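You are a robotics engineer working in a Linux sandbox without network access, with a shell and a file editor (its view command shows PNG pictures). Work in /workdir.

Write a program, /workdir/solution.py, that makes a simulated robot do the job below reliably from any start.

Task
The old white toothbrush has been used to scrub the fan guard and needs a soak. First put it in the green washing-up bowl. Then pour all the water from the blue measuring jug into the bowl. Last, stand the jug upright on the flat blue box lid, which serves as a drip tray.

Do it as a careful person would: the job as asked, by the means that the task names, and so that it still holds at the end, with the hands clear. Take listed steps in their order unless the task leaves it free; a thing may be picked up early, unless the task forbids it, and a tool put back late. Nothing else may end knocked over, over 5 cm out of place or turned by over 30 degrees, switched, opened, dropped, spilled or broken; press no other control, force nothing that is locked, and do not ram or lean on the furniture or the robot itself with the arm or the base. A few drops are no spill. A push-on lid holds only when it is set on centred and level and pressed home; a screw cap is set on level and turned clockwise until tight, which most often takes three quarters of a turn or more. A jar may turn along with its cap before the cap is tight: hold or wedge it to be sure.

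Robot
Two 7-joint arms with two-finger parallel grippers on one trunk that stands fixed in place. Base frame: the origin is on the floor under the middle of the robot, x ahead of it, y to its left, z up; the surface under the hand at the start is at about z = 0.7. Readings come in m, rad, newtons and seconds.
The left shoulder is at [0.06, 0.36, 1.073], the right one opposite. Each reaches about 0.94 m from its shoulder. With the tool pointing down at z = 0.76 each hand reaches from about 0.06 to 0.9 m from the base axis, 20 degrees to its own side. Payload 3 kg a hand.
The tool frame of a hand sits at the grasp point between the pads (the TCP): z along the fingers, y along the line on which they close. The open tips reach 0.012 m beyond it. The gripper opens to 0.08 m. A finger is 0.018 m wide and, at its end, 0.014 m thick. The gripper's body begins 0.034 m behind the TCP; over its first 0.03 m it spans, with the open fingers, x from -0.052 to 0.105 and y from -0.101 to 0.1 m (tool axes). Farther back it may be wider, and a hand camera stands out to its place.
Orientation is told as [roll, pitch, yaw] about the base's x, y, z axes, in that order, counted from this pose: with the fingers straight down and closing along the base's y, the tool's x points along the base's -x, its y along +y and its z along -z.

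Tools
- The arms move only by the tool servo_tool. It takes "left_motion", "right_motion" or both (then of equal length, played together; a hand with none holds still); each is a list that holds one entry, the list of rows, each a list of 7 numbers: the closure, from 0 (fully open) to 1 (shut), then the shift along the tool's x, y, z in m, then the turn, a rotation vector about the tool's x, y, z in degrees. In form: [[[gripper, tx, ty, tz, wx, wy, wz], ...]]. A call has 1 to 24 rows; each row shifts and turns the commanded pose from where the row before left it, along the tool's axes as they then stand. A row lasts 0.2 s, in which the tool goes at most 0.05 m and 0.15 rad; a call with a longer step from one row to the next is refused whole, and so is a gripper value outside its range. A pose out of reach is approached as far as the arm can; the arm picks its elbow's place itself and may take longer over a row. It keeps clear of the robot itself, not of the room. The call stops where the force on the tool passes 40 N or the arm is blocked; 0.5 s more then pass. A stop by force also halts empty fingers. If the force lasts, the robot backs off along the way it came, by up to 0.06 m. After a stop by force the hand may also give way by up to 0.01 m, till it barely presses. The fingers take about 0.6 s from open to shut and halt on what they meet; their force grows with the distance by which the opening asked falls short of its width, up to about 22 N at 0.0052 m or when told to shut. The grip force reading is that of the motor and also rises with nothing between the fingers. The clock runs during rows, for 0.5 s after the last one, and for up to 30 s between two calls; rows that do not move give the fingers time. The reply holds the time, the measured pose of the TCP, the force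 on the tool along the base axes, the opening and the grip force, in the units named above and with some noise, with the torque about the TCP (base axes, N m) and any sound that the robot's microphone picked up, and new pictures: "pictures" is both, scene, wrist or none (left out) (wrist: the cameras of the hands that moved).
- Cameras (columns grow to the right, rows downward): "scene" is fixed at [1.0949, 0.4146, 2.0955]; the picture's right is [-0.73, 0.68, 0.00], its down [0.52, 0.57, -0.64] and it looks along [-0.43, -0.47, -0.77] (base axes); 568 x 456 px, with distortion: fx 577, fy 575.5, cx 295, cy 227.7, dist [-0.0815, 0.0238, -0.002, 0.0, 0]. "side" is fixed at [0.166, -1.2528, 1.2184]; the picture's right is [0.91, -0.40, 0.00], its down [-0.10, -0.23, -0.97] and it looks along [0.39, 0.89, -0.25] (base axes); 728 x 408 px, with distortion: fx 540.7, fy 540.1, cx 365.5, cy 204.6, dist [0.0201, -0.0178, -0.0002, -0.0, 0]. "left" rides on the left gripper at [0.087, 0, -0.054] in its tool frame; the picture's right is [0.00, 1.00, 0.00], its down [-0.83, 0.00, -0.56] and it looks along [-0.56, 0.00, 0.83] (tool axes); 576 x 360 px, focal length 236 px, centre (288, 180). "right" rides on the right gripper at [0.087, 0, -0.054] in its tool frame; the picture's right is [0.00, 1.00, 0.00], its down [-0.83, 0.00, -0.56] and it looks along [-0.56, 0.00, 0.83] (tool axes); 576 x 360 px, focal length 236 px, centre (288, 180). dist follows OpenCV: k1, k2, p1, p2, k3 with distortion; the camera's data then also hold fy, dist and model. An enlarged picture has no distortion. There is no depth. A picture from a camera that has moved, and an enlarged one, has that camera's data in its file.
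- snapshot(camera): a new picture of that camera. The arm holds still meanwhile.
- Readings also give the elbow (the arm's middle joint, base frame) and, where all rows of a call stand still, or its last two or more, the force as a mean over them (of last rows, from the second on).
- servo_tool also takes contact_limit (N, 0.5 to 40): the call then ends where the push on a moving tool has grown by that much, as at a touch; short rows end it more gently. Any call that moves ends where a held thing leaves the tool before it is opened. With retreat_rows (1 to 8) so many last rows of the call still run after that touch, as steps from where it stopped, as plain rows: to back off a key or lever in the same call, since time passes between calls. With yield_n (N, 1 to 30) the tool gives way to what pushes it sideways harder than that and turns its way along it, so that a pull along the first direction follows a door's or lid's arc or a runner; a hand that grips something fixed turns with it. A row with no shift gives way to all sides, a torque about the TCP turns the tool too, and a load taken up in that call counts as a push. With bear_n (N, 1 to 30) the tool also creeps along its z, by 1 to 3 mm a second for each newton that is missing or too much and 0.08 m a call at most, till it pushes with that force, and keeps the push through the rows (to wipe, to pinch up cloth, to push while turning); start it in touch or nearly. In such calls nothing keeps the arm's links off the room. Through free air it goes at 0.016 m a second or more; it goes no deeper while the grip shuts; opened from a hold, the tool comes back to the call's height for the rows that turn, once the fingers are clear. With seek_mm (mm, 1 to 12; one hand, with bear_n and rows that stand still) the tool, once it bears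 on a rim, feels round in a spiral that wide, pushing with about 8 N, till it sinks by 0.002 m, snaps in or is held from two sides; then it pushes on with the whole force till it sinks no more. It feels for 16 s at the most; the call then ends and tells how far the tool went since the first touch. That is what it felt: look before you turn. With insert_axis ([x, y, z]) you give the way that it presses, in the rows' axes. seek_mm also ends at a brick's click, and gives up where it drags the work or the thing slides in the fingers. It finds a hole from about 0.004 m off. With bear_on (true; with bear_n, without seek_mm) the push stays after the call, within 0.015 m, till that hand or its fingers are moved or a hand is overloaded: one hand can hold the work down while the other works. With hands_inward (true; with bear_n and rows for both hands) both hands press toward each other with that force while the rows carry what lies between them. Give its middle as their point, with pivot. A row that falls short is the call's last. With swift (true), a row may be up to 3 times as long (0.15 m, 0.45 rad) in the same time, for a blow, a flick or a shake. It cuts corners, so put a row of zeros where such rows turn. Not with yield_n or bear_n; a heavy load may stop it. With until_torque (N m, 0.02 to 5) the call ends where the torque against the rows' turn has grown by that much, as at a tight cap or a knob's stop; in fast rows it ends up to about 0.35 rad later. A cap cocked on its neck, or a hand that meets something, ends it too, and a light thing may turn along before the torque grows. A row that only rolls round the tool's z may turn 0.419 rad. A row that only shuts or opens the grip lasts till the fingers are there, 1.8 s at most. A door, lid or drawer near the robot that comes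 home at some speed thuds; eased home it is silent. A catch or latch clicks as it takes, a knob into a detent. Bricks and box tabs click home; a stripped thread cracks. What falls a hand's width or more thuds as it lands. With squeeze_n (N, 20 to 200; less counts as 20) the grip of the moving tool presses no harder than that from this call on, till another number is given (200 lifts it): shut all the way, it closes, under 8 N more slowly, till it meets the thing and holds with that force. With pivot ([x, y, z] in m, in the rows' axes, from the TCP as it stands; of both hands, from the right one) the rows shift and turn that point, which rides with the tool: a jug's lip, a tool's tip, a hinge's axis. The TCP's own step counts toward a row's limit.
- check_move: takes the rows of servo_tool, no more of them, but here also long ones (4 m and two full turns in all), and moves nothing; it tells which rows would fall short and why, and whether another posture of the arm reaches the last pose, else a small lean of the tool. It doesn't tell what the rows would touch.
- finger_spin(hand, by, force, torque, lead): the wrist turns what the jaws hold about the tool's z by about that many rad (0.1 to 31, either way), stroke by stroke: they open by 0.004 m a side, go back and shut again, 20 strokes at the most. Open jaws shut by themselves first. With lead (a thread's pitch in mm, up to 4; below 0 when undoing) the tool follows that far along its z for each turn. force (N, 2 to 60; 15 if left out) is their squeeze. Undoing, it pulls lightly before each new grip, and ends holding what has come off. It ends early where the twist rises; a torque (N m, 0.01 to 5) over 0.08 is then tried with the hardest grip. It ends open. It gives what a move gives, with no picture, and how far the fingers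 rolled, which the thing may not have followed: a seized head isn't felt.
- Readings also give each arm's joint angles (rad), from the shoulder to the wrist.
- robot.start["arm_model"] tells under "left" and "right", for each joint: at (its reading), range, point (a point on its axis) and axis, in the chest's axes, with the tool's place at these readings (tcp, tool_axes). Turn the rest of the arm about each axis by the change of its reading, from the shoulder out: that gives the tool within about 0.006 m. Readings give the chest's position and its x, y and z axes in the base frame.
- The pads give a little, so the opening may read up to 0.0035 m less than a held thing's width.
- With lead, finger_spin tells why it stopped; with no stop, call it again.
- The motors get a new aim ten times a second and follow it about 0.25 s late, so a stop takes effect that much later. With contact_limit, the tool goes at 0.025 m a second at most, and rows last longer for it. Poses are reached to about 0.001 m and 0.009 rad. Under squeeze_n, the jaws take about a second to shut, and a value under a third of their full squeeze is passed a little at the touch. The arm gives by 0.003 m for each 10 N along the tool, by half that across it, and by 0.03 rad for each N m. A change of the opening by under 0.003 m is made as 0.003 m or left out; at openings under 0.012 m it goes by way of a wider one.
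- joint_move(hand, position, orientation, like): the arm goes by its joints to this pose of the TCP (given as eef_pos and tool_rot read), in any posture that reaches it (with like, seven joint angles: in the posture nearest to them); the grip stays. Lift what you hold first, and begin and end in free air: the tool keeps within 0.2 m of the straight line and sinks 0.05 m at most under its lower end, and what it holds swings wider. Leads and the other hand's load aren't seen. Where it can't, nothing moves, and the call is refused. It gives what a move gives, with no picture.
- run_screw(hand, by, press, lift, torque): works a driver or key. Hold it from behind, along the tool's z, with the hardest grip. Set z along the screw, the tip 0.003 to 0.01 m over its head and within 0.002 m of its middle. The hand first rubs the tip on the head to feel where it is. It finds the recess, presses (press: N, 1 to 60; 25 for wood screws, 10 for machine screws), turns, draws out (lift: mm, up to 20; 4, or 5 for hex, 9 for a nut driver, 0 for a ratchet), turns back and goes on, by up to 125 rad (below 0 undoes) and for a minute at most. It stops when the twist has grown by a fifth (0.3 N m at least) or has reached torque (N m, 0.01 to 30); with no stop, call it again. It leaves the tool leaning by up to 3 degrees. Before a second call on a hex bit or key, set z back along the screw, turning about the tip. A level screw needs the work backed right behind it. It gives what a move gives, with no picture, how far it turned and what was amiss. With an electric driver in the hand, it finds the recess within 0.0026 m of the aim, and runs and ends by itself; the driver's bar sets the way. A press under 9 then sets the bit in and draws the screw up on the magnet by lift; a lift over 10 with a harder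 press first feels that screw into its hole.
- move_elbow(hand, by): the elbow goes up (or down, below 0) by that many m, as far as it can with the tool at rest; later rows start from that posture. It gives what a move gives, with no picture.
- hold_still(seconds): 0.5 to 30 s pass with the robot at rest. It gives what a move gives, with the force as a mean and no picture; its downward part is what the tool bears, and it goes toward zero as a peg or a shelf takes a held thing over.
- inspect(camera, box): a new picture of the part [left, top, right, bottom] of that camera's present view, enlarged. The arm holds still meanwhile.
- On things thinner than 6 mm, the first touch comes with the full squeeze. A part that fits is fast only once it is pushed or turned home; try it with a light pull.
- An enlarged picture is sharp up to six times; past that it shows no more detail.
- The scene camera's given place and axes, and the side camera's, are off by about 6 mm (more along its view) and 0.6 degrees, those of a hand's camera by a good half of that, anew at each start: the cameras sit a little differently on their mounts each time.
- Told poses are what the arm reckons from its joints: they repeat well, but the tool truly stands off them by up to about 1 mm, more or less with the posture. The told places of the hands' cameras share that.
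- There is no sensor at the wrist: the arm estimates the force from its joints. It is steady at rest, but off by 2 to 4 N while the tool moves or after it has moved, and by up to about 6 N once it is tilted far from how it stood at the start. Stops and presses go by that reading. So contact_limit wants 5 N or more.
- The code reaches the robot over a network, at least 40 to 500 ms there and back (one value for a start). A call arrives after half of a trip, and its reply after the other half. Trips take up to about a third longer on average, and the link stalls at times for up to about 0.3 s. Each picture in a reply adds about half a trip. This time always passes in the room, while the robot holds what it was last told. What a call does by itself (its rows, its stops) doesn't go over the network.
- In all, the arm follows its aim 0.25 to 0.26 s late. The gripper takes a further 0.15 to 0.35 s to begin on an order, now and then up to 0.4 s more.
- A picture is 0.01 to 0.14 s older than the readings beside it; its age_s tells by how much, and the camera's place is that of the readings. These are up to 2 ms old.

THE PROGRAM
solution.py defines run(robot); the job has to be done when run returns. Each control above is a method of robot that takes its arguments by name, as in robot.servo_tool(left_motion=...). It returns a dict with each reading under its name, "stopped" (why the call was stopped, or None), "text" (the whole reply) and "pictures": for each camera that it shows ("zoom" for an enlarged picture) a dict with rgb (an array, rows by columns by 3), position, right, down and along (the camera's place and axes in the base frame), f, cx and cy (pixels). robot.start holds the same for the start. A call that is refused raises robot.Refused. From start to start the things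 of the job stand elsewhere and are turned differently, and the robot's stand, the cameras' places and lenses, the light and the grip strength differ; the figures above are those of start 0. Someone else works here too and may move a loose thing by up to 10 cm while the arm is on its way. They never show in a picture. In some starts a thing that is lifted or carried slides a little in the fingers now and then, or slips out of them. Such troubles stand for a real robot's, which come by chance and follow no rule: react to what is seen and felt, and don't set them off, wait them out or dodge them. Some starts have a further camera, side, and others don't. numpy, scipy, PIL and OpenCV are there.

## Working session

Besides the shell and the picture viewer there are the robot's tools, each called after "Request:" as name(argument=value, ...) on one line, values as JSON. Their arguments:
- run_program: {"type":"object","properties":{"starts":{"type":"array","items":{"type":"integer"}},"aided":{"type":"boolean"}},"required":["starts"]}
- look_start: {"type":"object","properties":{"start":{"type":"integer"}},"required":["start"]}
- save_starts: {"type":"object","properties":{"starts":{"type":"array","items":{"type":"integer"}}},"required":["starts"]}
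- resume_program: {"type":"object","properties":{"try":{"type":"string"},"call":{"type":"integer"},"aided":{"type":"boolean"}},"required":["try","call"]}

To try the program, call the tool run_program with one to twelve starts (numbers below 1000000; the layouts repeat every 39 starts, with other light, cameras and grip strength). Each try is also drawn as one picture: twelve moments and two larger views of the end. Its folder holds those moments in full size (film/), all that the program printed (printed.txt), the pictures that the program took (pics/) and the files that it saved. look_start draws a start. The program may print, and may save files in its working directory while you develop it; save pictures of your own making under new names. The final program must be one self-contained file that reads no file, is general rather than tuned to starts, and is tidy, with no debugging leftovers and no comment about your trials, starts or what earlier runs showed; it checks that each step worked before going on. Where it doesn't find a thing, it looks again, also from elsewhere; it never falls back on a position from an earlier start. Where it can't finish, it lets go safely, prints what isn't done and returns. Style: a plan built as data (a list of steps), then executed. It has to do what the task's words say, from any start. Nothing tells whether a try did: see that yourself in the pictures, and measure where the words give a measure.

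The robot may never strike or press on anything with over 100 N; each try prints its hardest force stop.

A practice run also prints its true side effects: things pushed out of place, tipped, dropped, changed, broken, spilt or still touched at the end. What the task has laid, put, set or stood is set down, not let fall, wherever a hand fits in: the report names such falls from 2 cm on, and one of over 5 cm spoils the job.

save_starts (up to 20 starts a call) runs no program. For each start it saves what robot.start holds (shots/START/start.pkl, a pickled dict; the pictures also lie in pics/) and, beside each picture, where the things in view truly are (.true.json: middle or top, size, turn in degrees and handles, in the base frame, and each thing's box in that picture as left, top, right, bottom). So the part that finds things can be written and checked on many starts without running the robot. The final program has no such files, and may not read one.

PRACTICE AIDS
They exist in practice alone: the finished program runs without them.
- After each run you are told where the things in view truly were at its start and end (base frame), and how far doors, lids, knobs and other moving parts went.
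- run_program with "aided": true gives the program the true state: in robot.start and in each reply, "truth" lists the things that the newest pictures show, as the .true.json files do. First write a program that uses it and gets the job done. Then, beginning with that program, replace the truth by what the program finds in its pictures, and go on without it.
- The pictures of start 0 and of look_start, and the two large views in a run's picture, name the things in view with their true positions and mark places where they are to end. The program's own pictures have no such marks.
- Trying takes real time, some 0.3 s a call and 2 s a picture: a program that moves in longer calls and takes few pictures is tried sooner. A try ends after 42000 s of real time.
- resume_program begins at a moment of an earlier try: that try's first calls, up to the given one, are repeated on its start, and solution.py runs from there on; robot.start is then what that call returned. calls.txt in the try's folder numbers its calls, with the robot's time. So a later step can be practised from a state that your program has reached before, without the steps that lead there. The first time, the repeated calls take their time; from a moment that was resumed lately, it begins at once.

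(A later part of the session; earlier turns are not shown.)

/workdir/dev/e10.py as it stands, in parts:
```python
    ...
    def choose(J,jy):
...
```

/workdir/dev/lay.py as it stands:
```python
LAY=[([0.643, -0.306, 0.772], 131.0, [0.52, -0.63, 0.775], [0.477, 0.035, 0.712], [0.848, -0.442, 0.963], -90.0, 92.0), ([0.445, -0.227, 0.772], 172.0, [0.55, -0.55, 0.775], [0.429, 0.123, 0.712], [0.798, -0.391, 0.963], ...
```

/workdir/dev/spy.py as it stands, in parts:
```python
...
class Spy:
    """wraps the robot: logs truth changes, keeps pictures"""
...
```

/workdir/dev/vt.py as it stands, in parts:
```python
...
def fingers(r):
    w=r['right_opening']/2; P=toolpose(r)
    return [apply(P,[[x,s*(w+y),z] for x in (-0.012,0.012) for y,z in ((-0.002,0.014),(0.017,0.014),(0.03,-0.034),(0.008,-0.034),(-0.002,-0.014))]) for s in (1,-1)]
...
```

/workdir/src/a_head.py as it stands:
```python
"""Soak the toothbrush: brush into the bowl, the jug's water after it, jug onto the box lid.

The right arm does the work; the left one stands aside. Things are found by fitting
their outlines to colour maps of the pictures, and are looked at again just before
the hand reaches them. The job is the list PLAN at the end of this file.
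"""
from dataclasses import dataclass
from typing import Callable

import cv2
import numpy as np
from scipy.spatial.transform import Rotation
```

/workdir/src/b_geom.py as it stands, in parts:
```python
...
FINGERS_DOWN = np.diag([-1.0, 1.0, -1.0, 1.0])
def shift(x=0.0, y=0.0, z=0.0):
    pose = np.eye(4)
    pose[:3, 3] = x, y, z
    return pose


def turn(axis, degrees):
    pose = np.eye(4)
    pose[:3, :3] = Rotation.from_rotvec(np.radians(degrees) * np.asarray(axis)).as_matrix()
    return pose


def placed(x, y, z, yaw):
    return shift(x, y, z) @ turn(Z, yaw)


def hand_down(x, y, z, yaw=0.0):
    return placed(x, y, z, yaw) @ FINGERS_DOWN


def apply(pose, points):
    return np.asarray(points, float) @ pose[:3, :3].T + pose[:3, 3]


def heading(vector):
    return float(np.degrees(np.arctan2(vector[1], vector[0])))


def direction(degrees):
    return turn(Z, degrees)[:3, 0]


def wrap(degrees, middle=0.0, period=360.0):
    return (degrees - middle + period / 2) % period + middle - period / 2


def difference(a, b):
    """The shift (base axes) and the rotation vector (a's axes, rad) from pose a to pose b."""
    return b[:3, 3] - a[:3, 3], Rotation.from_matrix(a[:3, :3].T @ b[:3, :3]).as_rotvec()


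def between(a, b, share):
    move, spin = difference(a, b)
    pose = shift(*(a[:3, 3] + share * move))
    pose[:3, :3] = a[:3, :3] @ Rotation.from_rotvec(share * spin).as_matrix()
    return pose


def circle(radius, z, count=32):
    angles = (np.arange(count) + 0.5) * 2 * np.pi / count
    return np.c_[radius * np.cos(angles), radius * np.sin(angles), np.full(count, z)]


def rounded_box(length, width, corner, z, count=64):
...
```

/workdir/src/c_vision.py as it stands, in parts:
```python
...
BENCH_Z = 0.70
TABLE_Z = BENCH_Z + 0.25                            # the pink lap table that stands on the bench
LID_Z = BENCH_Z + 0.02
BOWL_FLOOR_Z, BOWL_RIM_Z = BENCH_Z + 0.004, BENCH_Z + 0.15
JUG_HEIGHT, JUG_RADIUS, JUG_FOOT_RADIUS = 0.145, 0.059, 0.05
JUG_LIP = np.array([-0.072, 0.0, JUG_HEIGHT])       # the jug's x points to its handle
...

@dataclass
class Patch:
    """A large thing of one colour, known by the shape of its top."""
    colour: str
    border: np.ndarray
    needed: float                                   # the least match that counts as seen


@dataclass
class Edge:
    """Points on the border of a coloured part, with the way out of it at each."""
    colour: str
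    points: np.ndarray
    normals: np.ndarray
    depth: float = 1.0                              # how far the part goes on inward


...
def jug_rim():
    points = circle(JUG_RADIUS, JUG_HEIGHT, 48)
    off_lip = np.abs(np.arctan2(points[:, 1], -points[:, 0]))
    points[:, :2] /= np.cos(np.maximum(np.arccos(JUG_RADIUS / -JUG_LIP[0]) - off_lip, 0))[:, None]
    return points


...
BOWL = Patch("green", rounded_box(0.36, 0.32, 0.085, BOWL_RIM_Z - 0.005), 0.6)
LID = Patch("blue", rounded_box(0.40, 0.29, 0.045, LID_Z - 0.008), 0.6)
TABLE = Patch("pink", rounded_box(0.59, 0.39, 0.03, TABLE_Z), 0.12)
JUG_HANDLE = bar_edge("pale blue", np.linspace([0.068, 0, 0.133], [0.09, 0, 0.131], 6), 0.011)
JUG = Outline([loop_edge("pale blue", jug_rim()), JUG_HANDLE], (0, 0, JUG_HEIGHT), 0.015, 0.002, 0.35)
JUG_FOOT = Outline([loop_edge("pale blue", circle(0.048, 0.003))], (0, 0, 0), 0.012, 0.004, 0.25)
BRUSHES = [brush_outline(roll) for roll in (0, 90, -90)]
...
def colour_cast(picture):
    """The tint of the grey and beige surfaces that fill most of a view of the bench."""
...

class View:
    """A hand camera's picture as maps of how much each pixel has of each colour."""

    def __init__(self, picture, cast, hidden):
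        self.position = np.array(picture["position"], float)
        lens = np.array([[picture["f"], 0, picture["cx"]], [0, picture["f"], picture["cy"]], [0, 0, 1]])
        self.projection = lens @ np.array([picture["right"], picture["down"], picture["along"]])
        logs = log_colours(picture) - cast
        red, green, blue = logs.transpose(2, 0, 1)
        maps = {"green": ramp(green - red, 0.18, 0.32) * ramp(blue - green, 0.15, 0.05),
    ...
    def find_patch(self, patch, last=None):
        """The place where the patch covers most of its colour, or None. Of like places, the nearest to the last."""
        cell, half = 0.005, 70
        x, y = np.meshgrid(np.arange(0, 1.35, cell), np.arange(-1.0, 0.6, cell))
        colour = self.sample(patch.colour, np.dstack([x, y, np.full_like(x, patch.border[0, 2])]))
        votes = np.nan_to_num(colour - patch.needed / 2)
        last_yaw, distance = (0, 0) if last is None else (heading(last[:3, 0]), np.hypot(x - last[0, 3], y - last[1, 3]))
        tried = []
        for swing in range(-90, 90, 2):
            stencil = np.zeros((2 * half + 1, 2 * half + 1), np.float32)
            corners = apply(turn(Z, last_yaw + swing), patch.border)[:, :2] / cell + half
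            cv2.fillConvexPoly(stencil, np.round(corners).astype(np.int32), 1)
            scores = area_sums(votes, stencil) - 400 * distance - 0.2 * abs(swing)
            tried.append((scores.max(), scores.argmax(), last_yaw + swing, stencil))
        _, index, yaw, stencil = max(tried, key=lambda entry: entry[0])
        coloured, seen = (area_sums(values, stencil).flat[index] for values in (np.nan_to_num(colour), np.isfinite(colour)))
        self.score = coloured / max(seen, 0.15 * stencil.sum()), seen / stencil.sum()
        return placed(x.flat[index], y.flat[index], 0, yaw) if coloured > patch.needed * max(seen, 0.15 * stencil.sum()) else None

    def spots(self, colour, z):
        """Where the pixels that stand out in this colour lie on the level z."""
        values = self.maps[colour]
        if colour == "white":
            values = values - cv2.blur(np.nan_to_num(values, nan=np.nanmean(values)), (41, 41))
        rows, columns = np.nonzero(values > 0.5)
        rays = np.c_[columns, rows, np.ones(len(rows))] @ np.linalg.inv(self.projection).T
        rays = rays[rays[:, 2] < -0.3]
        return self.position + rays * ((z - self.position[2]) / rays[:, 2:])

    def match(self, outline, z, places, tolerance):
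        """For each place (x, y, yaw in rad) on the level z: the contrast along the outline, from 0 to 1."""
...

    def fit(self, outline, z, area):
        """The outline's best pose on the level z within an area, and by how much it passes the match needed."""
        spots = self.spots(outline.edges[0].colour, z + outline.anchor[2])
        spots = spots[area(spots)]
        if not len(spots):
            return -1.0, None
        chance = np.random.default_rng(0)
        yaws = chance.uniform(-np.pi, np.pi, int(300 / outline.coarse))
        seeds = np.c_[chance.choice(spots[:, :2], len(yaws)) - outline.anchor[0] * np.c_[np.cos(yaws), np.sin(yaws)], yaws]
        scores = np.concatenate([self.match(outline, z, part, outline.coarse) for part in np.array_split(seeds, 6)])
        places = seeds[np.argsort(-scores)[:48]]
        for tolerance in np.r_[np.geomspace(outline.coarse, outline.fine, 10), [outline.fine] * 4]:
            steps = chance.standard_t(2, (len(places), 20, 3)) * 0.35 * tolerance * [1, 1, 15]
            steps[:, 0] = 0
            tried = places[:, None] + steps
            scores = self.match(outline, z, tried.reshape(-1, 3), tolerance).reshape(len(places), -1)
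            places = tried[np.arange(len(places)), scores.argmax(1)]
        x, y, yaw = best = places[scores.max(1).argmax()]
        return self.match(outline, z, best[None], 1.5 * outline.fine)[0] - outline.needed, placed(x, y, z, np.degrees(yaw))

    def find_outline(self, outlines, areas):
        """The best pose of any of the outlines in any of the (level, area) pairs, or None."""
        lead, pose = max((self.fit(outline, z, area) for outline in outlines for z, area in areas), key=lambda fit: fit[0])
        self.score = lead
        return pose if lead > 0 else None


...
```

```bash
cd /workdir; python - <<'EOF'
s=open('src/a_head.py').read()
s=s.replace("from dataclasses import dataclass\nfrom typing import Callable\n","from dataclasses import dataclass\nfrom itertools import product\nfrom typing import Callable, Optional\n")
s=s.replace("Things are found by fitting\ntheir outlines to colour maps of the pictures, and are looked at again just before\nthe hand reaches them.","Things are found by fitting\ntheir shapes to colour maps of the hand camera's pictures, and are looked at again on\nthe way to them.")
open('src/a_head.py','w').write(s)

s=open('src/c_vision.py').read()
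s=s.replace('TABLE = Patch("pink", rounded_box(0.59, 0.39, 0.03, TABLE_Z), 0.12)','TABLE = Patch("pink", rounded_box(TABLE_DEPTH, 0.59, 0.03, TABLE_Z), 0.12)')
s=s.replace('TABLE_Z = BENCH_Z + 0.25                            # the pink lap table that stands on the bench','TABLE_Z, TABLE_DEPTH = BENCH_Z + 0.25, 0.39         # the pink lap table that stands on the bench')
s=s.replace("0.012, 0.004, 0.25)","0.012, 0.004, 0.33)")
s=s.replace('''class View:
''','''@dataclass
class Sighting:
    certainty: float                                # the match over the match needed: 1 or more counts as seen
    pose: Optional[np.ndarray] = None


def surest(sightings):
    return max(sightings, key=lambda sighting: sighting.certainty)


def area_sums(values, stencil):
    return cv2.filter2D(values.astype(np.float32), -1, stencil, borderType=cv2.BORDER_CONSTANT)


class View:
''')
s=s.replace('''"""The place where the patch covers most of its colour, or None. Of like places, the nearest to the last."""''','''"""The place where the patch covers most of its colour; of like places, the nearest to the last one."""''')
old=s[s.index("        self.score = coloured /"):s.index("    def spots(")]
s=s.replace(old,'''        return Sighting(coloured / max(seen, 0.15 * stencil.sum()) / patch.needed, placed(x.flat[index], y.flat[index], 0, yaw))

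''')
s=s.replace('''    def fit(self, outline, z, area):
        """The outline's best pose on the level z within an area, and by how much it passes the match needed."""''','''    def find_outline(self, outline, z, area):
        """The outline's best place on the level z, climbing from many random ones among the points that pass `area`."""''')
s=s.replace("return -1.0, None","return Sighting(0.0)")
s=s[:s.index("        return self.match(outline, z, best[None]")]+'''        match = self.match(outline, z, best[None], 1.5 * outline.fine)[0]
        return Sighting(match / outline.needed, placed(x, y, z, np.degrees(yaw)))


'''
open('src/c_vision.py','w').write(s)
EOF
cat > src/d_arm.py <<'EOF'
# ---------------------------------------------------------------- motion

MAX_ROWS = 24
FULL_OPENING = 0.08
SHOULDER = np.array([0.06, -0.36])
WRIST_YAWS = (-100, 190)                            # the yaws that the right hand can take, fingers down
CLEAR_Z = TABLE_Z + 0.11                            # the hand travels at this height or above
GENTLY = {"step": 0.018, "spin": 5.0}               # metres and degrees a row
GUARDED = {"step": 0.02, "contact_limit": 10}
# The hand's body, camera and wrist in the tool frame: least x, most x, half width in y, front z.
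HAND_BOXES = [(-0.03, 0.03, 0.103, -0.034), (-0.054, 0.112, 0.02, -0.04), (-0.046, 0.046, 0.09, -0.095)]


class Trouble(Exception):
    """A step did not go as planned."""


def tool_yaw(pose):
    return wrap(heading(-pose[:3, 0]), np.mean(WRIST_YAWS))


def above(pose, height):
    """The tool drawn back along its fingers."""
    return pose @ shift(z=-height)


def headroom(pose):
    return max(CLEAR_Z - pose[2, 3], 0) / -pose[2, 2]


def finger_corners(opening, side):
    outline = [(-0.002, 0.012), (0.015, 0.012), (0.03, -0.034), (0.008, -0.034), (-0.002, -0.014)]
    return np.array([[x, side * (opening / 2 + y), z] for x in (-0.01, 0.01) for y, z in outline])


def clearance(tool, opening, obstacles):
    """How near the obstacle points are to the hand, or to the space through which it comes in."""
    x, y, z = apply(np.linalg.inv(tool), obstacles).T
    gaps = [[np.maximum(low - x, x - high), np.abs(y) - half, z - front]
            for low, high, half, front in [(-0.01, 0.01, opening / 2 + 0.026, 0.012), *HAND_BOXES]]
    return np.linalg.norm(np.maximum(gaps, 0), axis=1).min()


class Arm:
    """One arm, moved along paths of tool poses."""

    def __init__(self, robot, side):
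        self.robot, self.side = robot, side
        self.reply = robot.start
        self.aim = self.pose
        self.opening = FULL_OPENING                 # as asked for in the next rows

    def read(self, name):
        return self.reply[f"{self.side}_{name}"]

    @property
    def pose(self):
        pose = shift(*self.read("eef_pos"))
        pose[:3, :3] = Rotation.from_euler("xyz", self.read("tool_rot")).as_matrix()
        return pose @ FINGERS_DOWN

    def holds(self):
        return self.opening == 0 and self.read("opening") > 0.001

    def rows(self, poses):
        rows = []
        for last, pose in zip([self.aim, *poses], poses):
            move, spin = difference(last, pose)
            rows.append(np.r_[1 - self.opening / FULL_OPENING, last[:3, :3].T @ move, np.degrees(spin)].tolist())
        return {f"{self.side}_motion": [rows]}

    def route(self, target):
        """The way to a pose that keeps the wrist within its range."""
        half = (tool_yaw(target) - tool_yaw(self.aim)) / 2
        return [between(self.aim @ turn(Z, -half), target @ turn(Z, half), 0.5), target]

    def reaches(self, path):
        return f"{self.side} hand would fall short" not in self.robot.check_move(**self.rows(path))

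    def play(self, poses, **options):
        """Runs one call; returns why it ended early, or None."""
        self.reply = self.robot.servo_tool(**self.rows(poses), **options)
        move, spin = difference(self.pose, poses[-1])
        stop = self.reply["stopped"]
        if not stop and (np.linalg.norm(move) > 0.012 or np.linalg.norm(spin) > 0.08):
            stop = "the arm fell short of its aim"
        self.aim = self.pose if stop else poses[-1]
        return stop

    def follow(self, path, step=0.035, spin=7.0, **options):
        """Goes through the poses, easing in and out of each call; returns why it stopped, or None."""
        path = [self.aim, *path]
        gaps = [difference(a, b) for a, b in zip(path, path[1:])]
        marks = np.cumsum([0] + [max(np.linalg.norm(move) / step, np.degrees(np.linalg.norm(angle)) / spin, 1e-6)
                                 for move, angle in gaps])
        calls = int(np.ceil(marks[-1] / (MAX_ROWS - 3)))
        count = int(np.ceil(marks[-1] / calls)) + 3
        pace = np.minimum(np.minimum(np.arange(1, count + 1), np.arange(count, 0, -1)), 4)
        for call in range(calls):
            places = np.interp((call + np.cumsum(pace) / pace.sum()) * marks[-1] / calls, marks, range(len(path)))
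            legs = np.minimum(places.astype(int), len(gaps) - 1)
            stop = self.play([between(path[leg], path[leg + 1], place - leg) for leg, place in zip(legs, places)], **options)
            if stop:
                return stop
        return None

    def go(self, path, **options):
        stop = self.follow(path, **options)
        if stop:
            raise Trouble(stop)

    def rise(self, step=0.025):
        """Draws back to the travelling height; returns why it stopped, or None."""
        return self.follow([above(self.aim, headroom(self.aim))], step=step)

    def touch_down(self, target, slack):
        """Lowers the tool until it rests on something, which has to be at most `slack` over the target."""
        self.follow([above(target, slack + 0.005)], **GUARDED)
        height = np.inf
        while self.pose[2, 3] > target[2, 3] + 0.006 and self.pose[2, 3] < height - 0.002:
            height = self.pose[2, 3]
            if not self.follow([above(target, -0.012)], step=0.004, contact_limit=7):
                raise Trouble("the hand felt nothing under it")
        if self.pose[2, 3] > target[2, 3] + slack:
            raise Trouble("something is in the hand's way")

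    def open_to(self, opening):
        self.opening = opening
        self.play([self.aim] * 3)

    def wait(self, seconds):
        """Holds still; returns the weight that the hand bears."""
        self.reply = self.robot.hold_still(seconds=seconds)
        return -self.read("ft_force")[2]

    def weigh(self):
        """The weight borne, read after a short descent so that the joints' friction is alike each time."""
        self.go([shift(z=0.02) @ self.aim, self.aim], step=0.008)
        return self.wait(1.0)


EOF
cat > src/e_job.py <<'EOF'
# ---------------------------------------------------------------- finding and reaching the things

BENCH_VIEWS = [hand_down(0.42, -0.32, 1.22), hand_down(0.5, -0.45, 1.15, 90), hand_down(0.5, -0.1, 1.2),
               hand_down(0.5, -0.2, 1.15, -80)]
TABLE_VIEWS = [hand_down(0.66, -0.45, 1.2), hand_down(0.66, -0.52, 1.12, 90), hand_down(0.62, -0.25, 1.2), *BENCH_VIEWS]
PATCHES = {"bowl": BOWL, "lid": LID, "lap table": TABLE}
OBSTACLES = {"bowl": np.vstack([rounded_box(0.36 - inset, 0.32 - inset, 0.085 - inset / 3, z, 128)
                                for inset, z in [(0, BOWL_RIM_Z), (0.04, BOWL_RIM_Z), (0.07, BENCH_Z + 0.075), (0.09, BENCH_Z + 0.02)]]),
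             "lid": rounded_box(0.40, 0.29, 0.045, LID_Z, 128),
             "lap table": rounded_box(TABLE_DEPTH + 0.02, 0.63, 0.03, TABLE_Z, 192),
             "jug": np.vstack([jug_rim(), JUG_HANDLE.points, circle(JUG_FOOT_RADIUS, 0.02)])}
JUG_BODY = np.vstack([circle(JUG_RADIUS, -0.015), jug_rim() * [1.08, 1.08, 1.03]])
JUG_HANDLE_BOX = np.array(list(product((0.05, 0.102), (-0.016, 0.016), (0.02, 0.14))))


def around(pose, radius):
    return lambda points: np.linalg.norm(points[:, :2] - pose[:2, 3], axis=1) < radius


class Job:
    """The robot, and what it has seen and done so far."""

    def __init__(self, robot):
        self.robot = robot
        self.arm, self.spare_arm = Arm(robot, "right"), Arm(robot, "left")
        self.cast = None
        self.places = {}                            # the latest pose of each thing, by name
        self.tried = []                             # grasps that were blocked on the way in
        self.taken_at = None                        # the tool's pose when it took what it holds
        self.jug_hold = None                        # the tool's pose in the frame of the jug that it holds
        self.full_weight = None

    def holds_jug(self):
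        return self.jug_hold is not None and self.arm.holds()

    def pace(self):
        return GENTLY if self.holds_jug() else {}

    def look(self):
        picture = self.robot.snapshot(camera=self.arm.side)["pictures"][self.arm.side]
        if self.cast is None:
            self.cast = colour_cast(picture)
        hidden = [apply(self.arm.pose, finger_corners(self.arm.read("opening"), side)) for side in (1, -1)]
        if self.holds_jug():
            hidden += [apply(self.arm.pose @ np.linalg.inv(self.jug_hold), part) for part in (JUG_BODY, JUG_HANDLE_BOX)]
        return View(picture, self.cast, hidden)

    def behind_table_edge(self, points):
        return apply(np.linalg.inv(self.places["lap table"]), points)[..., 0] + TABLE_DEPTH / 2

    def on_bench(self, points):
        return (np.abs(points[:, :2] - [0.6, -0.2]) < [0.45, 0.7]).all(1) & (self.behind_table_edge(points) < 0.06)

    def on_table_front(self, points):
        return around(self.places["lap table"], 0.4)(points) & (np.abs(self.behind_table_edge(points) - 0.05) < 0.08)

    def sight(self, view, name):
        """The best sighting of a thing in a view: near its last place if it has one, else wherever it may be."""
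        last = self.places.get(name)
        if name in PATCHES:
            return view.find_patch(PATCHES[name], last)
        if last is not None:
            areas = [(last[2, 3], around(last, 0.2))]
        else:
            areas = [(BENCH_Z, self.on_bench)] + [(TABLE_Z, self.on_table_front)] * (name == "brush")
        return surest(view.find_outline(outline, z, area) for outline in (BRUSHES if name == "brush" else [JUG]) for z, area in areas)

    def search(self, name):
        """Looks from one viewpoint after another until sure where the thing is."""
        self.places.pop(name, None)
        best = Sighting(0.0)
        for viewpoint in TABLE_VIEWS if name in ("brush", "lap table") else BENCH_VIEWS:
            if viewpoint is not self.arm.aim:
                self.arm.follow(self.arm.route(viewpoint), **self.pace())
            best = surest([best, self.sight(self.look(), name)])
            if best.certainty > 1.3:
                break
        if best.certainty < 1:
            raise Trouble(f"the {name} is not to be seen")
        self.places[name] = best.pose

    def still_there(self, name):
        """Looks at a thing again and notes its place; tells whether that is about where it was."""
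        sighting = self.sight(self.look(), name)
        last = self.places.pop(name)
        if sighting.certainty < 1:
            return False
        self.places[name] = sighting.pose
        move, spin = difference(last, sighting.pose)
        return np.linalg.norm(move) < 0.025 and np.degrees(np.linalg.norm(spin)) < 12

    def home_in(self, name, choose, heights=()):
        """Comes down in stages towards the tool pose that `choose` picks at a thing, and returns that pose.

        It looks at each stage, and begins anew if the thing is not where it was.
        """
        for _ in range(4):
            if name not in self.places:
                self.search(name)
            target = choose(self)
            offset, entry = np.linalg.inv(self.places[name]) @ target, headroom(target)
            for height in [entry] + [height for height in heights if height < entry - 0.03]:
                self.arm.go(self.arm.route(above(target, height)), **(self.pace() if height == entry else GUARDED))
                if not self.still_there(name):
                    break
                target = self.places[name] @ offset
            else:
                return target
            self.arm.rise()
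        raise Trouble(f"the {name} is not where it seemed to be")

    def obstacles(self, name):
        """Points on the other known things that stand higher than this one's foot."""
        points = np.vstack([apply(self.places[other], OBSTACLES[other]) for other in OBSTACLES if other in self.places and other != name])
        return np.vstack([points[points[:, 2] > self.places[name][2, 3] + 0.01], 10 * Z])

    def take(self, least, most):
        """Shuts the fingers on something of that width and lifts it."""
        opening, self.taken_at = self.arm.opening, self.arm.aim
        self.arm.open_to(0)
        if not least < self.arm.read("opening") < most:
            self.arm.open_to(opening)
            raise Trouble("the fingers did not close on what they should")
        stop = self.arm.rise(step=0.008)
        if stop:
            raise Trouble(stop)


# ---------------------------------------------------------------- the steps

PARKED = hand_down(0.35, 0.55, 1.2)
RELEASE_OPENING = 0.036
# Pinches of the jug's wall from which the wrist can pour: degrees round from the handle, and the hand's twist.
JUG_PINCHES = [(30, 90), (-30, 90), (-30, -90), (45, 90), (-45, 90), (-45, -90)]
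JUG_PINCH_RADIUS, JUG_PINCH_HEIGHT, JUG_WALL_SLOPE = 0.0565, 0.120, 3.7
POUR_HEADING, POUR_TILT = 70, 110


def park_spare_arm(job):
    job.spare_arm.go([PARKED])


def spare_arm_is_aside(job):
    return np.linalg.norm(job.spare_arm.pose[:3, 3] - PARKED[:3, 3]) < 0.05


def survey(job):
    for name in ("bowl", "lid", "lap table"):
        job.search(name)


def all_is_found(job):
    return all(name in job.places for name in PATCHES)


def choose_brush_grasp(job):
    """The plainest grasp across the brush's handle that has room and is in reach; sets the opening for it."""
    brush, obstacles, options = job.places["brush"], job.obstacles("brush"), []
    for along, flip, skew, pitch, lean in product((0.028, 0.0, 0.055), (0, 180), (0, 20, -20, 40, -40, 55, -55),
                                                  (0, 11, -11, 22, -22), (0, 4, 8, 11)):
        opening = 0.034 + abs(skew) * 0.0007
        yaw = heading(brush[:3, 0]) + flip + skew
        grasp = shift(*apply(brush, along * X)) @ turn(Y, -lean) @ turn(Z, yaw) @ turn(Y, pitch) @ FINGERS_DOWN
        grasp[2, 3] += brush[2, 3] - min(apply(grasp, finger_corners(opening, side))[:, 2].min() for side in (1, -1))
        room = clearance(grasp, opening, obstacles)
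        blocked = sum(np.linalg.norm(difference(grasp, other)[1]) < 0.3 for other in job.tried)
        cost = (abs(along - 0.028) * 40 + abs(skew) / 15 + abs(pitch) / 8 + lean / 20 + abs(tool_yaw(grasp) - 90) / 180
                + 200 * max(0.02 - room, 0) + 5 * blocked)
        if room > 0.005 and WRIST_YAWS[0] < tool_yaw(grasp) < WRIST_YAWS[1]:
            options.append((cost, opening, grasp))
    for _, opening, grasp in sorted(options, key=lambda option: option[0])[:20]:
        farther = shift(x=0.008) @ grasp
        if job.arm.reaches([*job.arm.route(above(farther, headroom(farther))), farther]):
            job.arm.opening = opening
            return grasp
    raise Trouble("the hand can't get at the brush")


def pick_up_brush(job):
    job.search("brush")
    grasp = job.home_in("brush", choose_brush_grasp, heights=(0.10, 0.04))
    job.tried.append(grasp)
    job.arm.touch_down(grasp, slack=0.008)
    job.tried.pop()
    job.arm.go([above(job.arm.aim, 0.0015)])
    job.take(0.004, 0.025)


def holds_load(job):
    job.arm.wait(0.5)
    return job.arm.holds()


def choose_brush_place(job):
    """The hand on the bowl's floor, with the brush along the bowl and as central as the hand's camera allows."""
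    bowl = job.places["bowl"]
    middle = apply(np.linalg.inv(job.taken_at), job.places["brush"][:3, 3])[0]
    return hand_down(*bowl[:2, 3], BOWL_FLOOR_Z + 0.012, wrap(heading(bowl[:3, 0]), 55, 180)) @ shift(x=min(-middle, 0.01))


def lay_brush_in_bowl(job):
    target = job.home_in("bowl", choose_brush_place, heights=(0.22,))
    job.arm.touch_down(target, slack=0.02)
    job.arm.open_to(RELEASE_OPENING)
    job.arm.go([above(target, 0.22)], step=0.025)


def brush_is_in_bowl(job):
    view = job.look()
    floor = around(job.sight(view, "bowl").pose, 0.14)
    return surest(view.find_outline(outline, BOWL_FLOOR_Z, floor) for outline in BRUSHES).certainty >= 1


def jug_pinch(round_from_handle, twist):
    return turn(Z, round_from_handle) @ hand_down(JUG_PINCH_RADIUS, 0, JUG_PINCH_HEIGHT, twist)


def choose_jug_grasp(job):
    """The pinch of the jug's wall beside its handle that has most room and is easiest on the arm."""
    job.arm.opening = 0.04
    obstacles, options = job.obstacles("jug"), []
    for round_from_handle, twist in JUG_PINCHES:
        grasp = job.places["jug"] @ jug_pinch(round_from_handle, twist)
        room = clearance(grasp, job.arm.opening, obstacles)
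        cramped = max(0.29 - np.linalg.norm(grasp[:2, 3] - SHOULDER), 0)
        blocked = sum(np.linalg.norm(difference(grasp, other)[1]) < 0.1 for other in job.tried)
        cost = (abs(round_from_handle) + abs(tool_yaw(grasp) - 45) / 50 + 400 * max(0.03 - room, 0) + 100 * (room < 0.002)
                + 1000 * cramped + 50 * blocked)
        if WRIST_YAWS[0] < tool_yaw(grasp) < WRIST_YAWS[1]:
            options.append((cost, grasp))
    return min(options, key=lambda option: option[0])[1]


def pick_up_jug(job):
    job.arm.rise()
    job.search("jug")
    grasp = job.home_in("jug", choose_jug_grasp, heights=(0.11,))
    job.tried.append(grasp)
    job.arm.go([above(grasp, 0.06), grasp], **GUARDED)
    job.tried.pop()
    hold = np.linalg.inv(job.places["jug"]) @ grasp
    tangent = np.cross(Z, hold[:3, 3]) / JUG_PINCH_RADIUS
    job.jug_hold = shift(*hold[:3, 3]) @ turn(tangent, JUG_WALL_SLOPE) @ shift(*-hold[:3, 3]) @ hold
    job.take(0.001, 0.009)


def pouring_pose(job, tilt):
    """The tool's pose with the jug tipped by that much, its lip low over the bowl's middle and its foot over the rim."""
    tipped = turn(Z, POUR_HEADING + 180) @ turn(Y, -tilt)
    foot_under_lip = max(-apply(tipped, -JUG_FOOT_RADIUS * X - JUG_LIP)[2], 0)
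    lip = job.places["bowl"][:3, 3] + (BOWL_RIM_Z + 0.035 + foot_under_lip) * Z + np.interp(tilt, [0, 45], [0.07, 0]) * direction(POUR_HEADING)
    # The jug tips in a plane between its lip and the pinch, so that its weight doesn't twist it in the fingers.
    return shift(*lip) @ tipped @ shift(*-JUG_LIP) @ turn(Z, -0.55 * heading(job.jug_hold[:3, 3])) @ job.jug_hold


def draw_back_from_table(job):
    """Makes room for the jug to swing round."""
    lacking = job.behind_table_edge((job.arm.aim @ np.linalg.inv(job.jug_hold))[:3, 3]) + 0.22
    if lacking > 0:
        job.arm.go([shift(x=-lacking) @ job.arm.aim], **GENTLY)


def pour(job):
    arm = job.arm
    draw_back_from_table(job)
    job.home_in("bowl", lambda job: pouring_pose(job, 0))
    path = [pouring_pose(job, tilt) for tilt in range(0, POUR_TILT + 1, 5)]
    arm.go(path[:1], **GENTLY)
    if job.full_weight is None:
        job.full_weight = arm.weigh()
    try:
        arm.go(path, spin=2.5)
        weights = [arm.wait(1.5), arm.wait(1.5)]
        while weights[-2] - weights[-1] > 0.1:
            weights.append(arm.wait(1.5))
    finally:
        reached = np.argmin([np.linalg.norm(difference(arm.aim, pose)[1]) for pose in path])
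        arm.follow(path[reached::-1], spin=6)


def jug_is_lighter(job):
    return job.full_weight - job.arm.weigh() > 1.0 and job.holds_jug()


def choose_jug_place(job):
    yaw = np.clip(tool_yaw(job.arm.aim), -20, 100) - tool_yaw(job.jug_hold)
    return placed(*job.places["lid"][:2, 3], LID_Z, yaw) @ job.jug_hold


def stand_jug_on_lid(job):
    draw_back_from_table(job)
    target = job.home_in("lid", choose_jug_place, heights=(0.08,))
    job.arm.touch_down(target, slack=0.035)
    job.arm.open_to(RELEASE_OPENING)
    job.arm.rise()


def jug_is_on_lid(job):
    view = job.look()
    lid = job.sight(view, "lid").pose
    jug = view.find_outline(JUG_FOOT, LID_Z, around(lid, 0.2))
    return jug.certainty >= 1 and (np.abs(apply(np.linalg.inv(lid), jug.pose[:3, 3])[:2]) < [0.14, 0.09]).all()


def let_go(job):
    """Puts what the hand still holds back where it was taken, and draws the hand away."""
    if job.arm.holds():
        job.arm.go(job.arm.route(above(job.taken_at, headroom(job.taken_at))), **job.pace())
        job.arm.touch_down(job.taken_at, slack=0.035)
        job.arm.open_to(RELEASE_OPENING)
    job.arm.rise()


# ---------------------------------------------------------------- the plan

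@dataclass
class Step:
    name: str
    action: Callable
    check: Callable
    pick_up: Optional["Step"] = None                # the step to do again if the hand has lost its load


PICK_UP_BRUSH = Step("pick up the toothbrush", pick_up_brush, holds_load)
PICK_UP_JUG = Step("pick up the jug", pick_up_jug, holds_load)
PLAN = [
    Step("move the left arm aside", park_spare_arm, spare_arm_is_aside),
    Step("find the bowl, the lid and the lap table", survey, all_is_found),
    PICK_UP_BRUSH,
    Step("lay the toothbrush in the bowl", lay_brush_in_bowl, brush_is_in_bowl, PICK_UP_BRUSH),
    PICK_UP_JUG,
    Step("pour the water into the bowl", pour, jug_is_lighter, PICK_UP_JUG),
    Step("stand the jug on the lid", stand_jug_on_lid, jug_is_on_lid, PICK_UP_JUG),
]
MAX_SETBACKS = 5                                    # for each step


def run(robot):
    job, todo, setbacks = Job(robot), list(PLAN), []
    while todo and setbacks.count(todo[0].name) < MAX_SETBACKS:
        step = todo[0]
        try:
            step.action(job)
            if not step.check(job):
                raise Trouble("the check afterwards failed")
            todo.pop(0)
        except (Trouble, robot.Refused) as trouble:
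            print(f"Setback while trying to {step.name}: {trouble}")
            setbacks.append(step.name)
            job.arm.rise()
            if step.pick_up and not job.arm.holds():
                todo.insert(0, step.pick_up)
    if not todo:
        print("Done: the toothbrush soaks in the bowl and the jug stands on the lid.")
        return
    try:
        let_go(job)
    except (Trouble, robot.Refused) as trouble:
        print(f"Could not put the load down, so the hand keeps hold of it: {trouble}")
    print("Not done: " + "; ".join(step.name for step in todo) + ".")
EOF
cat > dev/build.sh <<'EOF'
#!/bin/bash
# build.sh [dev]: the final program, or the same with a logging wrapper
cd /workdir; cat src/a_head.py src/b_geom.py src/c_vision.py src/d_arm.py src/e_job.py > solution.py
[ "$1" = dev ] && cat dev/spy.py dev/wrap.py >> solution.py
python -c "import ast;ast.parse(open('solution.py').read())"; wc -l solution.py
EOF
chmod +x dev/build.sh
cat > dev/wrap.py <<'EOF'

_run=run
def run(robot):
    robot=Spy(robot); NAMES={'brush':'old toothbrush','jug':'measuring jug','bowl':'washing up bowl','lid':'box lid'}
    sight=Job.sight
    def logged(self,view,name):
        s=sight(self,view,name); t=robot.T.get(NAMES.get(name)); e=''
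        if s.pose is not None:
            if t:
                P=placed(*t['centre'][:2],0,t['yaw'])@shift(-0.0135*(name=='jug')); d=np.linalg.inv(P)@s.pose
                e='err %.0f %.0f %.0f'%(d[0,3]*1000,d[1,3]*1000,wrap(heading(d[:3,0]),0,180 if name in PATCHES else 360))
            else: e='at %.3f %.3f %.2f %.0f'%(*s.pose[:3,3],heading(s.pose[:3,0]))
        print('  see k%d %s %.2f %s'%(robot.n-1,name,s.certainty,e)); return s
    Job.sight=logged
    td=Arm.touch_down
    def touch(self,target,slack):
        try: td(self,target,slack)
        finally: print('  touch %+.1f mm'%((self.pose[2,3]-target[2,3])*1000))
    Arm.touch_down=touch
    wg=Arm.weigh
    def weigh(self):
        w=wg(self); print('  weigh %.2f'%w); return w
    Arm.weigh=weigh
    tk=Job.take
    def take(self,a,b):
        p=self.arm.aim; print('  take at',p[:3,3].round(3),'yaw %.0f tilt %.0f'%(tool_yaw(p),np.degrees(np.arccos(min(1,-p[2,2])))),'open %.3f'%self.arm.opening,'' if self.jug_hold is None else 'pinch %.0f'%heading(self.jug_hold[:3,3]))
        tk(self,a,b); print('  held',self.arm.read('opening'))
    Job.take=take
    def tagged(f):
        def g(job):
            robot.tag=f.__name__.replace('_',''); return f(job)
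        return g
    for step in PLAN: step.action=tagged(step.action); step.check=tagged(step.check)
    _run(robot); print('  end',robot.last['time'])
EOF
dev/build.sh dev
cat > dev/choice.py <<'EOF'
import sys; sys.path.insert(0,'/workdir/dev')
exec(''.join(open('/workdir/src/'+f).read() for f in ('a_head.py','b_geom.py','c_vision.py','d_arm.py','e_job.py')))
from lay import LAY
class R:
    start=dict(right_eef_pos=[0.5,-0.4,1.2],right_tool_rot=[0,0,0],left_eef_pos=[0.3,0.5,1.2],left_tool_rot=[0,0,0])
    def check_move(s,**k): return ''
def mk(k):
    j,jy,b,l,t,by,ly=LAY[k]; job=Job(R())
    job.places={'jug':placed(*j[:2],0.7,jy)@shift(-0.0135),'bowl':placed(*b[:2],0,by),'lid':placed(*l[:2],0,ly),'brush':placed(*t[:2],0.95,-85),'lap table':placed(*t[:2],0,5)@shift(0.163,0.175)}
    return job
if __name__=='__main__':
  for k in range(39):
    job=mk(k); g=choose_jug_grasp(job); h=np.linalg.inv(job.places['jug'])@g
    ob=job.obstacles('jug')
    print(k,'pinch %.0f twist %.0f yaw %.0f room %.3f tableroom %.3f sh %.2f'%(heading(h[:3,3]),wrap(tool_yaw(h)-heading(h[:3,3])),tool_yaw(g),clearance(g,0.04,ob),clearance(g,0.04,ob[ob[:,2]>0.9]),np.linalg.norm(g[:2,3]-SHOULDER)))
  import time; t=time.time(); job=mk(8); g=choose_brush_grasp(job); print(g.round(3),job.arm.opening,time.time()-t)
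  job.places['brush']=placed(0.669,-0.544,0.7,-83); g=choose_brush_grasp(job); print(g.round(3),tool_yaw(g),job.arm.opening,clearance(g,job.arm.opening,job.obstacles('brush')))
EOF
python dev/choice.py
```

```text
849 solution.py
0 pinch -30 twist -90 yaw 11 room 0.087 tableroom 0.093 sh 0.59
1 pinch -30 twist -90 yaw 52 room 0.111 tableroom 0.226 sh 0.39
2 pinch 30 twist 90 yaw 124 room 0.023 tableroom 0.023 sh 0.51
3 pinch 30 twist 90 yaw 26 room 0.014 tableroom 0.022 sh 0.54
4 pinch -30 twist 90 yaw 39 room 0.037 tableroom 0.038 sh 0.52
5 pinch -30 twist -90 yaw 80 room 0.011 tableroom 0.178 sh 0.36
6 pinch -30 twist -90 yaw 76 room 0.022 tableroom 0.022 sh 0.52
7 pinch 30 twist 90 yaw 108 room 0.017 tableroom 0.243 sh 0.38
8 pinch -30 twist 90 yaw 117 room 0.042 tableroom 0.151 sh 0.45
9 pinch -30 twist -90 yaw 65 room 0.063 tableroom 0.100 sh 0.53
10 pinch -30 twist -90 yaw -22 room 0.058 tableroom 0.058 sh 0.50
11 pinch -30 twist -90 yaw -28 room 0.000 tableroom 0.000 sh 0.58
12 pinch 30 twist 90 yaw 156 room 0.071 tableroom 0.195 sh 0.44
13 pinch -30 twist 90 yaw 15 room 0.016 tableroom 0.062 sh 0.62
14 pinch -30 twist 90 yaw -40 room 0.022 tableroom 0.248 sh 0.34
15 pinch -30 twist -90 yaw 76 room 0.024 tableroom 0.223 sh 0.35
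16 pinch -30 twist -90 yaw 47 room 0.033 tableroom 0.198 sh 0.44
17 pinch 30 twist 90 yaw 130 room 0.028 tableroom 0.028 sh 0.56
18 pinch 30 twist 90 yaw 134 room 0.075 tableroom 0.199 sh 0.42
19 pinch -30 twist 90 yaw 80 room 0.141 tableroom 0.169 sh 0.41
20 pinch -45 twist 90 yaw 46 room 0.015 tableroom 0.015 sh 0.58
21 pinch -30 twist -90 yaw 41 room 0.067 tableroom 0.327 sh 0.27
22 pinch -30 twist -90 yaw 94 room 0.012 tableroom 0.012 sh 0.62
23 pinch -30 twist 90 yaw -40 room 0.043 tableroom 0.150 sh 0.49
24 pinch 30 twist 90 yaw -4 room 0.080 tableroom 0.083 sh 0.60
25 pinch -30 twist -90 yaw 8 room 0.105 tableroom 0.105 sh 0.55
26 pinch -30 twist -90 yaw 67 room 0.121 tableroom 0.302 sh 0.35
27 pinch -30 twist -90 yaw 88 room 0.029 tableroom 0.113 sh 0.42
28 pinch -30 twist -90 yaw 98 room 0.034 tableroom 0.047 sh 0.54
29 pinch 30 twist 90 yaw 45 room 0.010 tableroom 0.042 sh 0.51
30 pinch 30 twist 90 yaw 18 room 0.004 tableroom 0.289 sh 0.33
31 pinch -30 twist 90 yaw 5 room 0.077 tableroom 0.083 sh 0.60
32 pinch -30 twist -90 yaw 39 room 0.077 tableroom 0.281 sh 0.32
33 pinch 30 twist 90 yaw 42 room 0.004 tableroom 0.218 sh 0.38
34 pinch -30 twist 90 yaw -3 room 0.008 tableroom 0.057 sh 0.52
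35 pinch 30 twist 90 yaw 16 room 0.022 tableroom 0.022 sh 0.61
36 pinch 30 twist 90 yaw 23 room 0.022 tableroom 0.054 sh 0.56
37 pinch -30 twist -90 yaw -10 room 0.056 tableroom 0.120 sh 0.50
38 pinch 30 twist 90 yaw 107 room 0.051 tableroom 0.051 sh 0.58
[[ 0.087 -0.996  0.     0.8  ]
 [-0.996 -0.087  0.    -0.42 ]
 [ 0.     0.    -1.     0.962]
 [ 0.     0.     0.     1.   ]] 0.034 0.10578656196594238
[[ 0.843 -0.468 -0.265  0.676]
 [-0.435 -0.883  0.176 -0.599]
 [-0.317 -0.033 -0.948  0.716]
 [ 0.     0.     0.     1.   ]] 152.6844785353486 0.07250000000000001 0.016088607043916903
```

```bash
cd /workdir; grep -H "jug grasp" runs/01[34]_*/printed.txt | cut -c1-120; python - <<'EOF'
s=open('src/e_job.py').read()
s=s.replace("return np.vstack([points[points[:, 2] > self.places[name][2, 3] + 0.01], 10 * Z])","return points[points[:, 2] > self.places[name][2, 3] + 0.01]")
open('src/e_job.py','w').write(s)
s=open('src/d_arm.py').read()
s=s.replace("axis=1).min()","axis=1).min(initial=1.0)")
open('src/d_arm.py','w').write(s)
import sys; sys.path.insert(0,'dev')
from choice import *
for k in (11,22,20,3,2,6,35,21,30,33):
    job=mk(k); ob=job.obstacles('jug'); print(k,end=' ')
    for p,t in JUG_PINCHES+[(30,-90),(0,90),(0,-90),(60,90),(-60,90),(-60,-90)]:
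        g=job.places['jug']@jug_pinch(p,t); print('(%d,%d y%d t%.3f b%.3f)'%(p,t,tool_yaw(g),clearance(g,0.04,ob[ob[:,2]>0.9]),clearance(g,0.04,ob[ob[:,2]<0.9])) if -100<tool_yaw(g)<190 else '',end=' ')
    print()
EOF
```

```text
runs/013_start2/printed.txt:jug grasp -30 90 64 -34 gap 0.035 0.0043 0.0029 41.7 -6.5
runs/013_start20/printed.txt:jug grasp -45 90 46 -40 gap 0.027 0.0056 0.0047 24.8 -8.3
runs/014_start11/printed.txt:jug grasp -30 -90 -28 146 gap -0.010 0.0034 0.003 45.1 -5.2
runs/014_start12/printed.txt:jug grasp -30 90 96 -34 gap 0.181 0.0042 0.0037 39.7 -7.1
runs/014_start13/printed.txt:jug grasp -30 90 15 -34 gap 0.083 0.0046 0.004 22.0 -6.4
runs/014_start15/printed.txt:jug grasp -30 -90 76 146 gap 0.234 0.004 0.0 27.5 2.5
runs/014_start15/printed.txt:jug grasp -30 -90 80 146 gap 0.256 0.0043 0.0037 39.8 -4.3
runs/014_start16/printed.txt:jug grasp -30 -90 47 146 gap 0.211 0.0046 0.0038 20.7 -7.1
runs/014_start21/printed.txt:jug grasp -30 -90 41 146 gap 0.343 0.0037 0.003 33.1 -8.8
runs/014_start22/printed.txt:jug grasp -30 -90 94 146 gap 0.022 0.0038 0.0034 43.3 -6.9
runs/014_start4/printed.txt:jug grasp -30 90 39 -34 gap 0.053 0.0046 0.0038 43.8 -5.9
runs/014_start5/printed.txt:jug grasp -30 -90 80 146 gap 0.189 0.0041 0.0036 32.9 -6.7
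11  (-30,90 y152 t0.000 b0.103) (-30,-90 y-28 t0.000 b0.103)  (-45,90 y137 t0.000 b0.098) (-45,-90 y-43 t0.000 b0.098) (30,-90 y32 t0.037 b0.096) (0,90 y182 t0.000 b0.095) (0,-90 y2 t0.035 b0.095)  (-60,90 y122 t0.000 b0.094) (-60,-90 y-57 t0.000 b0.094) 
22 (30,90 y-26 t0.004 b0.033) (-30,90 y-86 t0.012 b0.097) (-30,-90 y94 t0.012 b0.062) (45,90 y-11 t0.005 b0.047)  (-45,-90 y79 t0.007 b0.063) (30,-90 y154 t0.000 b0.033) (0,90 y-56 t0.004 b0.037) (0,-90 y124 t0.004 b0.037) (60,90 y3 t0.005 b0.068)  (-60,-90 y64 t0.004 b0.078) 
20 (30,90 y121 t0.000 b0.105) (-30,90 y61 t0.000 b0.035)  (45,90 y136 t0.006 b0.110) (-45,90 y46 t0.015 b0.031)  (30,-90 y-59 t0.000 b0.112) (0,90 y91 t0.000 b0.062) (0,-90 y-89 t0.000 b0.119) (60,90 y151 t0.010 b0.111) (-60,90 y31 t0.040 b0.024)  
3 (30,90 y26 t0.022 b0.014) (-30,90 y-34 t0.061 b0.004) (-30,-90 y146 t0.053 b0.004) (45,90 y41 t0.000 b0.013) (-45,90 y-49 t0.062 b0.005) (-45,-90 y131 t0.062 b0.005)  (0,90 y-4 t0.067 b0.004) (0,-90 y176 t0.013 b0.004) (60,90 y55 t0.000 b0.025) (-60,90 y-64 t0.063 b0.034) (-60,-90 y116 t0.063 b0.017) 
2 (30,90 y124 t0.023 b0.036) (-30,90 y64 t0.025 b0.010)  (45,90 y139 t0.040 b0.033) (-45,90 y49 t0.042 b0.010)  (30,-90 y-56 t0.023 b0.036) (0,90 y94 t0.017 b0.014) (0,-90 y-86 t0.017 b0.053) (60,90 y154 t0.042 b0.036) (-60,90 y34 t0.066 b0.005)  
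6 (30,90 y-44 t0.020 b0.034)  (-30,-90 y76 t0.022 b0.075) (45,90 y-29 t0.019 b0.030)  (-45,-90 y61 t0.020 b0.089) (30,-90 y136 t0.020 b0.034) (0,90 y-74 t0.024 b0.091) (0,-90 y106 t0.024 b0.057) (60,90 y-14 t0.021 b0.029)  (-60,-90 y46 t0.019 b0.109) 
35 (30,90 y16 t0.022 b0.025) (-30,90 y-44 t0.040 b0.006) (-30,-90 y136 t0.040 b0.006) (45,90 y31 t0.000 b0.019) (-45,90 y-59 t0.040 b0.031) (-45,-90 y121 t0.040 b0.027)  (0,90 y-14 t0.041 b0.004) (0,-90 y166 t0.003 b0.004) (60,90 y45 t0.000 b0.021) (-60,90 y-74 t0.044 b0.066) (-60,-90 y106 t0.044 b0.018) 
21 (30,90 y-79 t0.335 b0.072)  (-30,-90 y41 t0.327 b0.067) (45,90 y-64 t0.330 b0.060)  (-45,-90 y26 t0.329 b0.070) (30,-90 y101 t0.335 b0.018)  (0,-90 y71 t0.329 b0.068) (60,90 y-49 t0.329 b0.043)  (-60,-90 y11 t0.334 b0.075) 
30 (30,90 y18 t0.289 b0.004) (-30,90 y-42 t0.311 b0.047) (-30,-90 y138 t0.311 b0.012) (45,90 y33 t0.257 b0.004) (-45,90 y-57 t0.311 b0.062) (-45,-90 y123 t0.311 b0.011)  (0,90 y-12 t0.313 b0.004) (0,-90 y168 t0.270 b0.004) (60,90 y48 t0.233 b0.010) (-60,90 y-72 t0.315 b0.079) (-60,-90 y108 t0.315 b0.022) 
33 (30,90 y42 t0.218 b0.004) (-30,90 y-18 t0.288 b0.004) (-30,-90 y162 t0.255 b0.004) (45,90 y57 t0.199 b0.010) (-45,90 y-33 t0.286 b0.004) (-45,-90 y147 t0.278 b0.004)  (0,90 y12 t0.280 b0.004)  (60,90 y71 t0.185 b0.010) (-60,90 y-48 t0.288 b0.036) (-60,-90 y132 t0.288 b0.010) 
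```

```bash
cd /workdir; cat dev/kin.py | head -70; cat dev/e11.py | head -50
```

```text
import numpy as np, pickle
from scipy.spatial.transform import Rotation as Rot
class Arm:
    def __init__(s,m,chest):
        s.at=np.array(m['at']); s.lim=np.array(m['range']); s.pt=np.array(m['point'])+chest; s.ax=np.array(m['axis']); s.ax/=np.linalg.norm(s.ax,axis=1)[:,None]
        s.tcp=np.array(m['tcp'])+chest; s.R=np.array(m['tool_axes']).T
    def fk(s,q):
        R=np.eye(3); t=np.zeros(3); P=[];A=[]
        for i in range(7):
            P.append(R@s.pt[i]+t); A.append(R@s.ax[i])
            Q=Rot.from_rotvec(s.ax[i]*(q[i]-s.at[i])).as_matrix()
            t=t+R@(s.pt[i]-Q@s.pt[i]); R=R@Q
        return R@s.tcp+t,R@s.R,np.array(P),np.array(A)
    def ik(s,p,R,q,it=40,null=0.1):
        q=np.array(q,float); mid=s.lim.mean(1); half=(s.lim[:,1]-s.lim[:,0])/2
        for _ in range(it):
            x,Q,P,A=s.fk(q); e=np.r_[p-x,0.3*Rot.from_matrix(R@Q.T).as_rotvec()]
            J=np.r_[np.cross(A,x-P).T,0.3*A.T]; Ji=J.T@np.linalg.inv(J@J.T+1e-4*np.eye(6))
            u=(q-mid)/half
            dq=Ji@e+(np.eye(7)-Ji@J)@(-null*u**5)
            dq*=min(1,0.3/np.abs(dq).max()); q=np.clip(q+dq,s.lim[:,0],s.lim[:,1])
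        return q,np.linalg.norm(e)
def arm(i=0,h='right'):
    s=pickle.load(open(f'/workdir/shots/{i}/start.pkl','rb')); return Arm(s['arm_model'][h],np.array(s['chest position']))
def run(robot):
    robot=Spy(robot)
    L=Arm(robot,'left'); A=Arm(robot,'right')
    L.go(hand_down(0.35,0.6,1.2))
    pic=robot.start['pictures']['side']
    p=np.array([0.42,-0.55,0.95]); d=p-pic['position']; a=heading(d)
    for yaw,w in ((a,0.034),(a,0.08),(a,0.0),(a-90,0.034)):
        A.go(hand_down(*p,yaw)); A.open_to(w)
        c=p+[0,0,0.13]-pic['position']; z=c@pic['along']; u=pic['cx']+pic['f']*(c@pic['right'])/z; v=pic['cy']+pic['f']*(c@pic['down'])/z
        robot.tag='hand'; robot.inspect(camera='side',box=[max(0,int(u-200)),max(0,int(v-140)),min(728,int(u+200)),min(408,int(v+140))])
```

```bash
cd /workdir; cat > dev/e12.py <<'EOF'

def run(robot):
    global POUR_HEADING
    job=Job(robot); A=job.arm
    print('park',job.spare_arm.follow([PARKED]))
    A.go([BENCH_VIEWS[0]])
    print('views',[int(A.reaches(A.route(v))) for v in TABLE_VIEWS])
    for p,t in [(30,90),(-30,90),(-45,90),(-30,-90),(30,-90),(45,-90),(-60,90),(60,90)]:
        out=[]
        for az in (80,70,60,50):
            POUR_HEADING=az; s=''
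            for b in ((0.405,-0.557),(0.42,-0.68),(0.596,-0.595),(0.52,-0.68)):
                job.places['bowl']=placed(*b,0,0); job.jug_hold=jug_pinch(p,t)
                s+=str(int(A.reaches(A.route(pouring_pose(job,0))+[pouring_pose(job,a) for a in range(10,111,10)])))
            out.append('%d:%s'%(az,s))
        print(p,t,*out)
EOF
dev/build.sh; cat dev/e12.py >> solution.py
```

```text
794 solution.py
```

Request:
run_program(starts=[11], aided=true)

```text
start 11: the program ran to its end; ended at 41 s after 137 calls; force stops 0; side effects: none; picture: runs/017_start11/film.png
truly, at the start (base frame, m): old toothbrush middle [0.748, -0.442, 0.963], turned -85.0 degrees; washing up bowl middle [0.42, -0.63, 0.775], turned -90.0 degrees; measuring jug middle [0.602, -0.313, 0.772], turned 92.0 degrees; box lid middle [0.386, 0.232, 0.712], turned 83.0 degrees
truly, at the end (base frame, m): old toothbrush middle [0.748, -0.442, 0.963], turned -85.0 degrees; washing up bowl middle [0.42, -0.63, 0.775], turned -90.0 degrees; measuring jug middle [0.602, -0.313, 0.772], turned 92.0 degrees; box lid middle [0.386, 0.232, 0.712], turned 83.0 degrees
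park None
views [1, 1, 1, 1, 1, 1, 1]
30 90 80:1111 70:1111 60:1111 50:1111
-30 90 80:1111 70:1111 60:1111 50:1111
-45 90 80:1111 70:1111 60:1111 50:1111
-30 -90 80:1111 70:1111 60:1111 50:1111
30 -90 80:1111 70:1111 60:1111 50:1111
45 -90 80:1111 70:1111 60:1111 50:1111
-60 90 80:1111 70:1111 60:1111 50:1111
60 90 80:1111 70:1111 60:1111 50:1111
```

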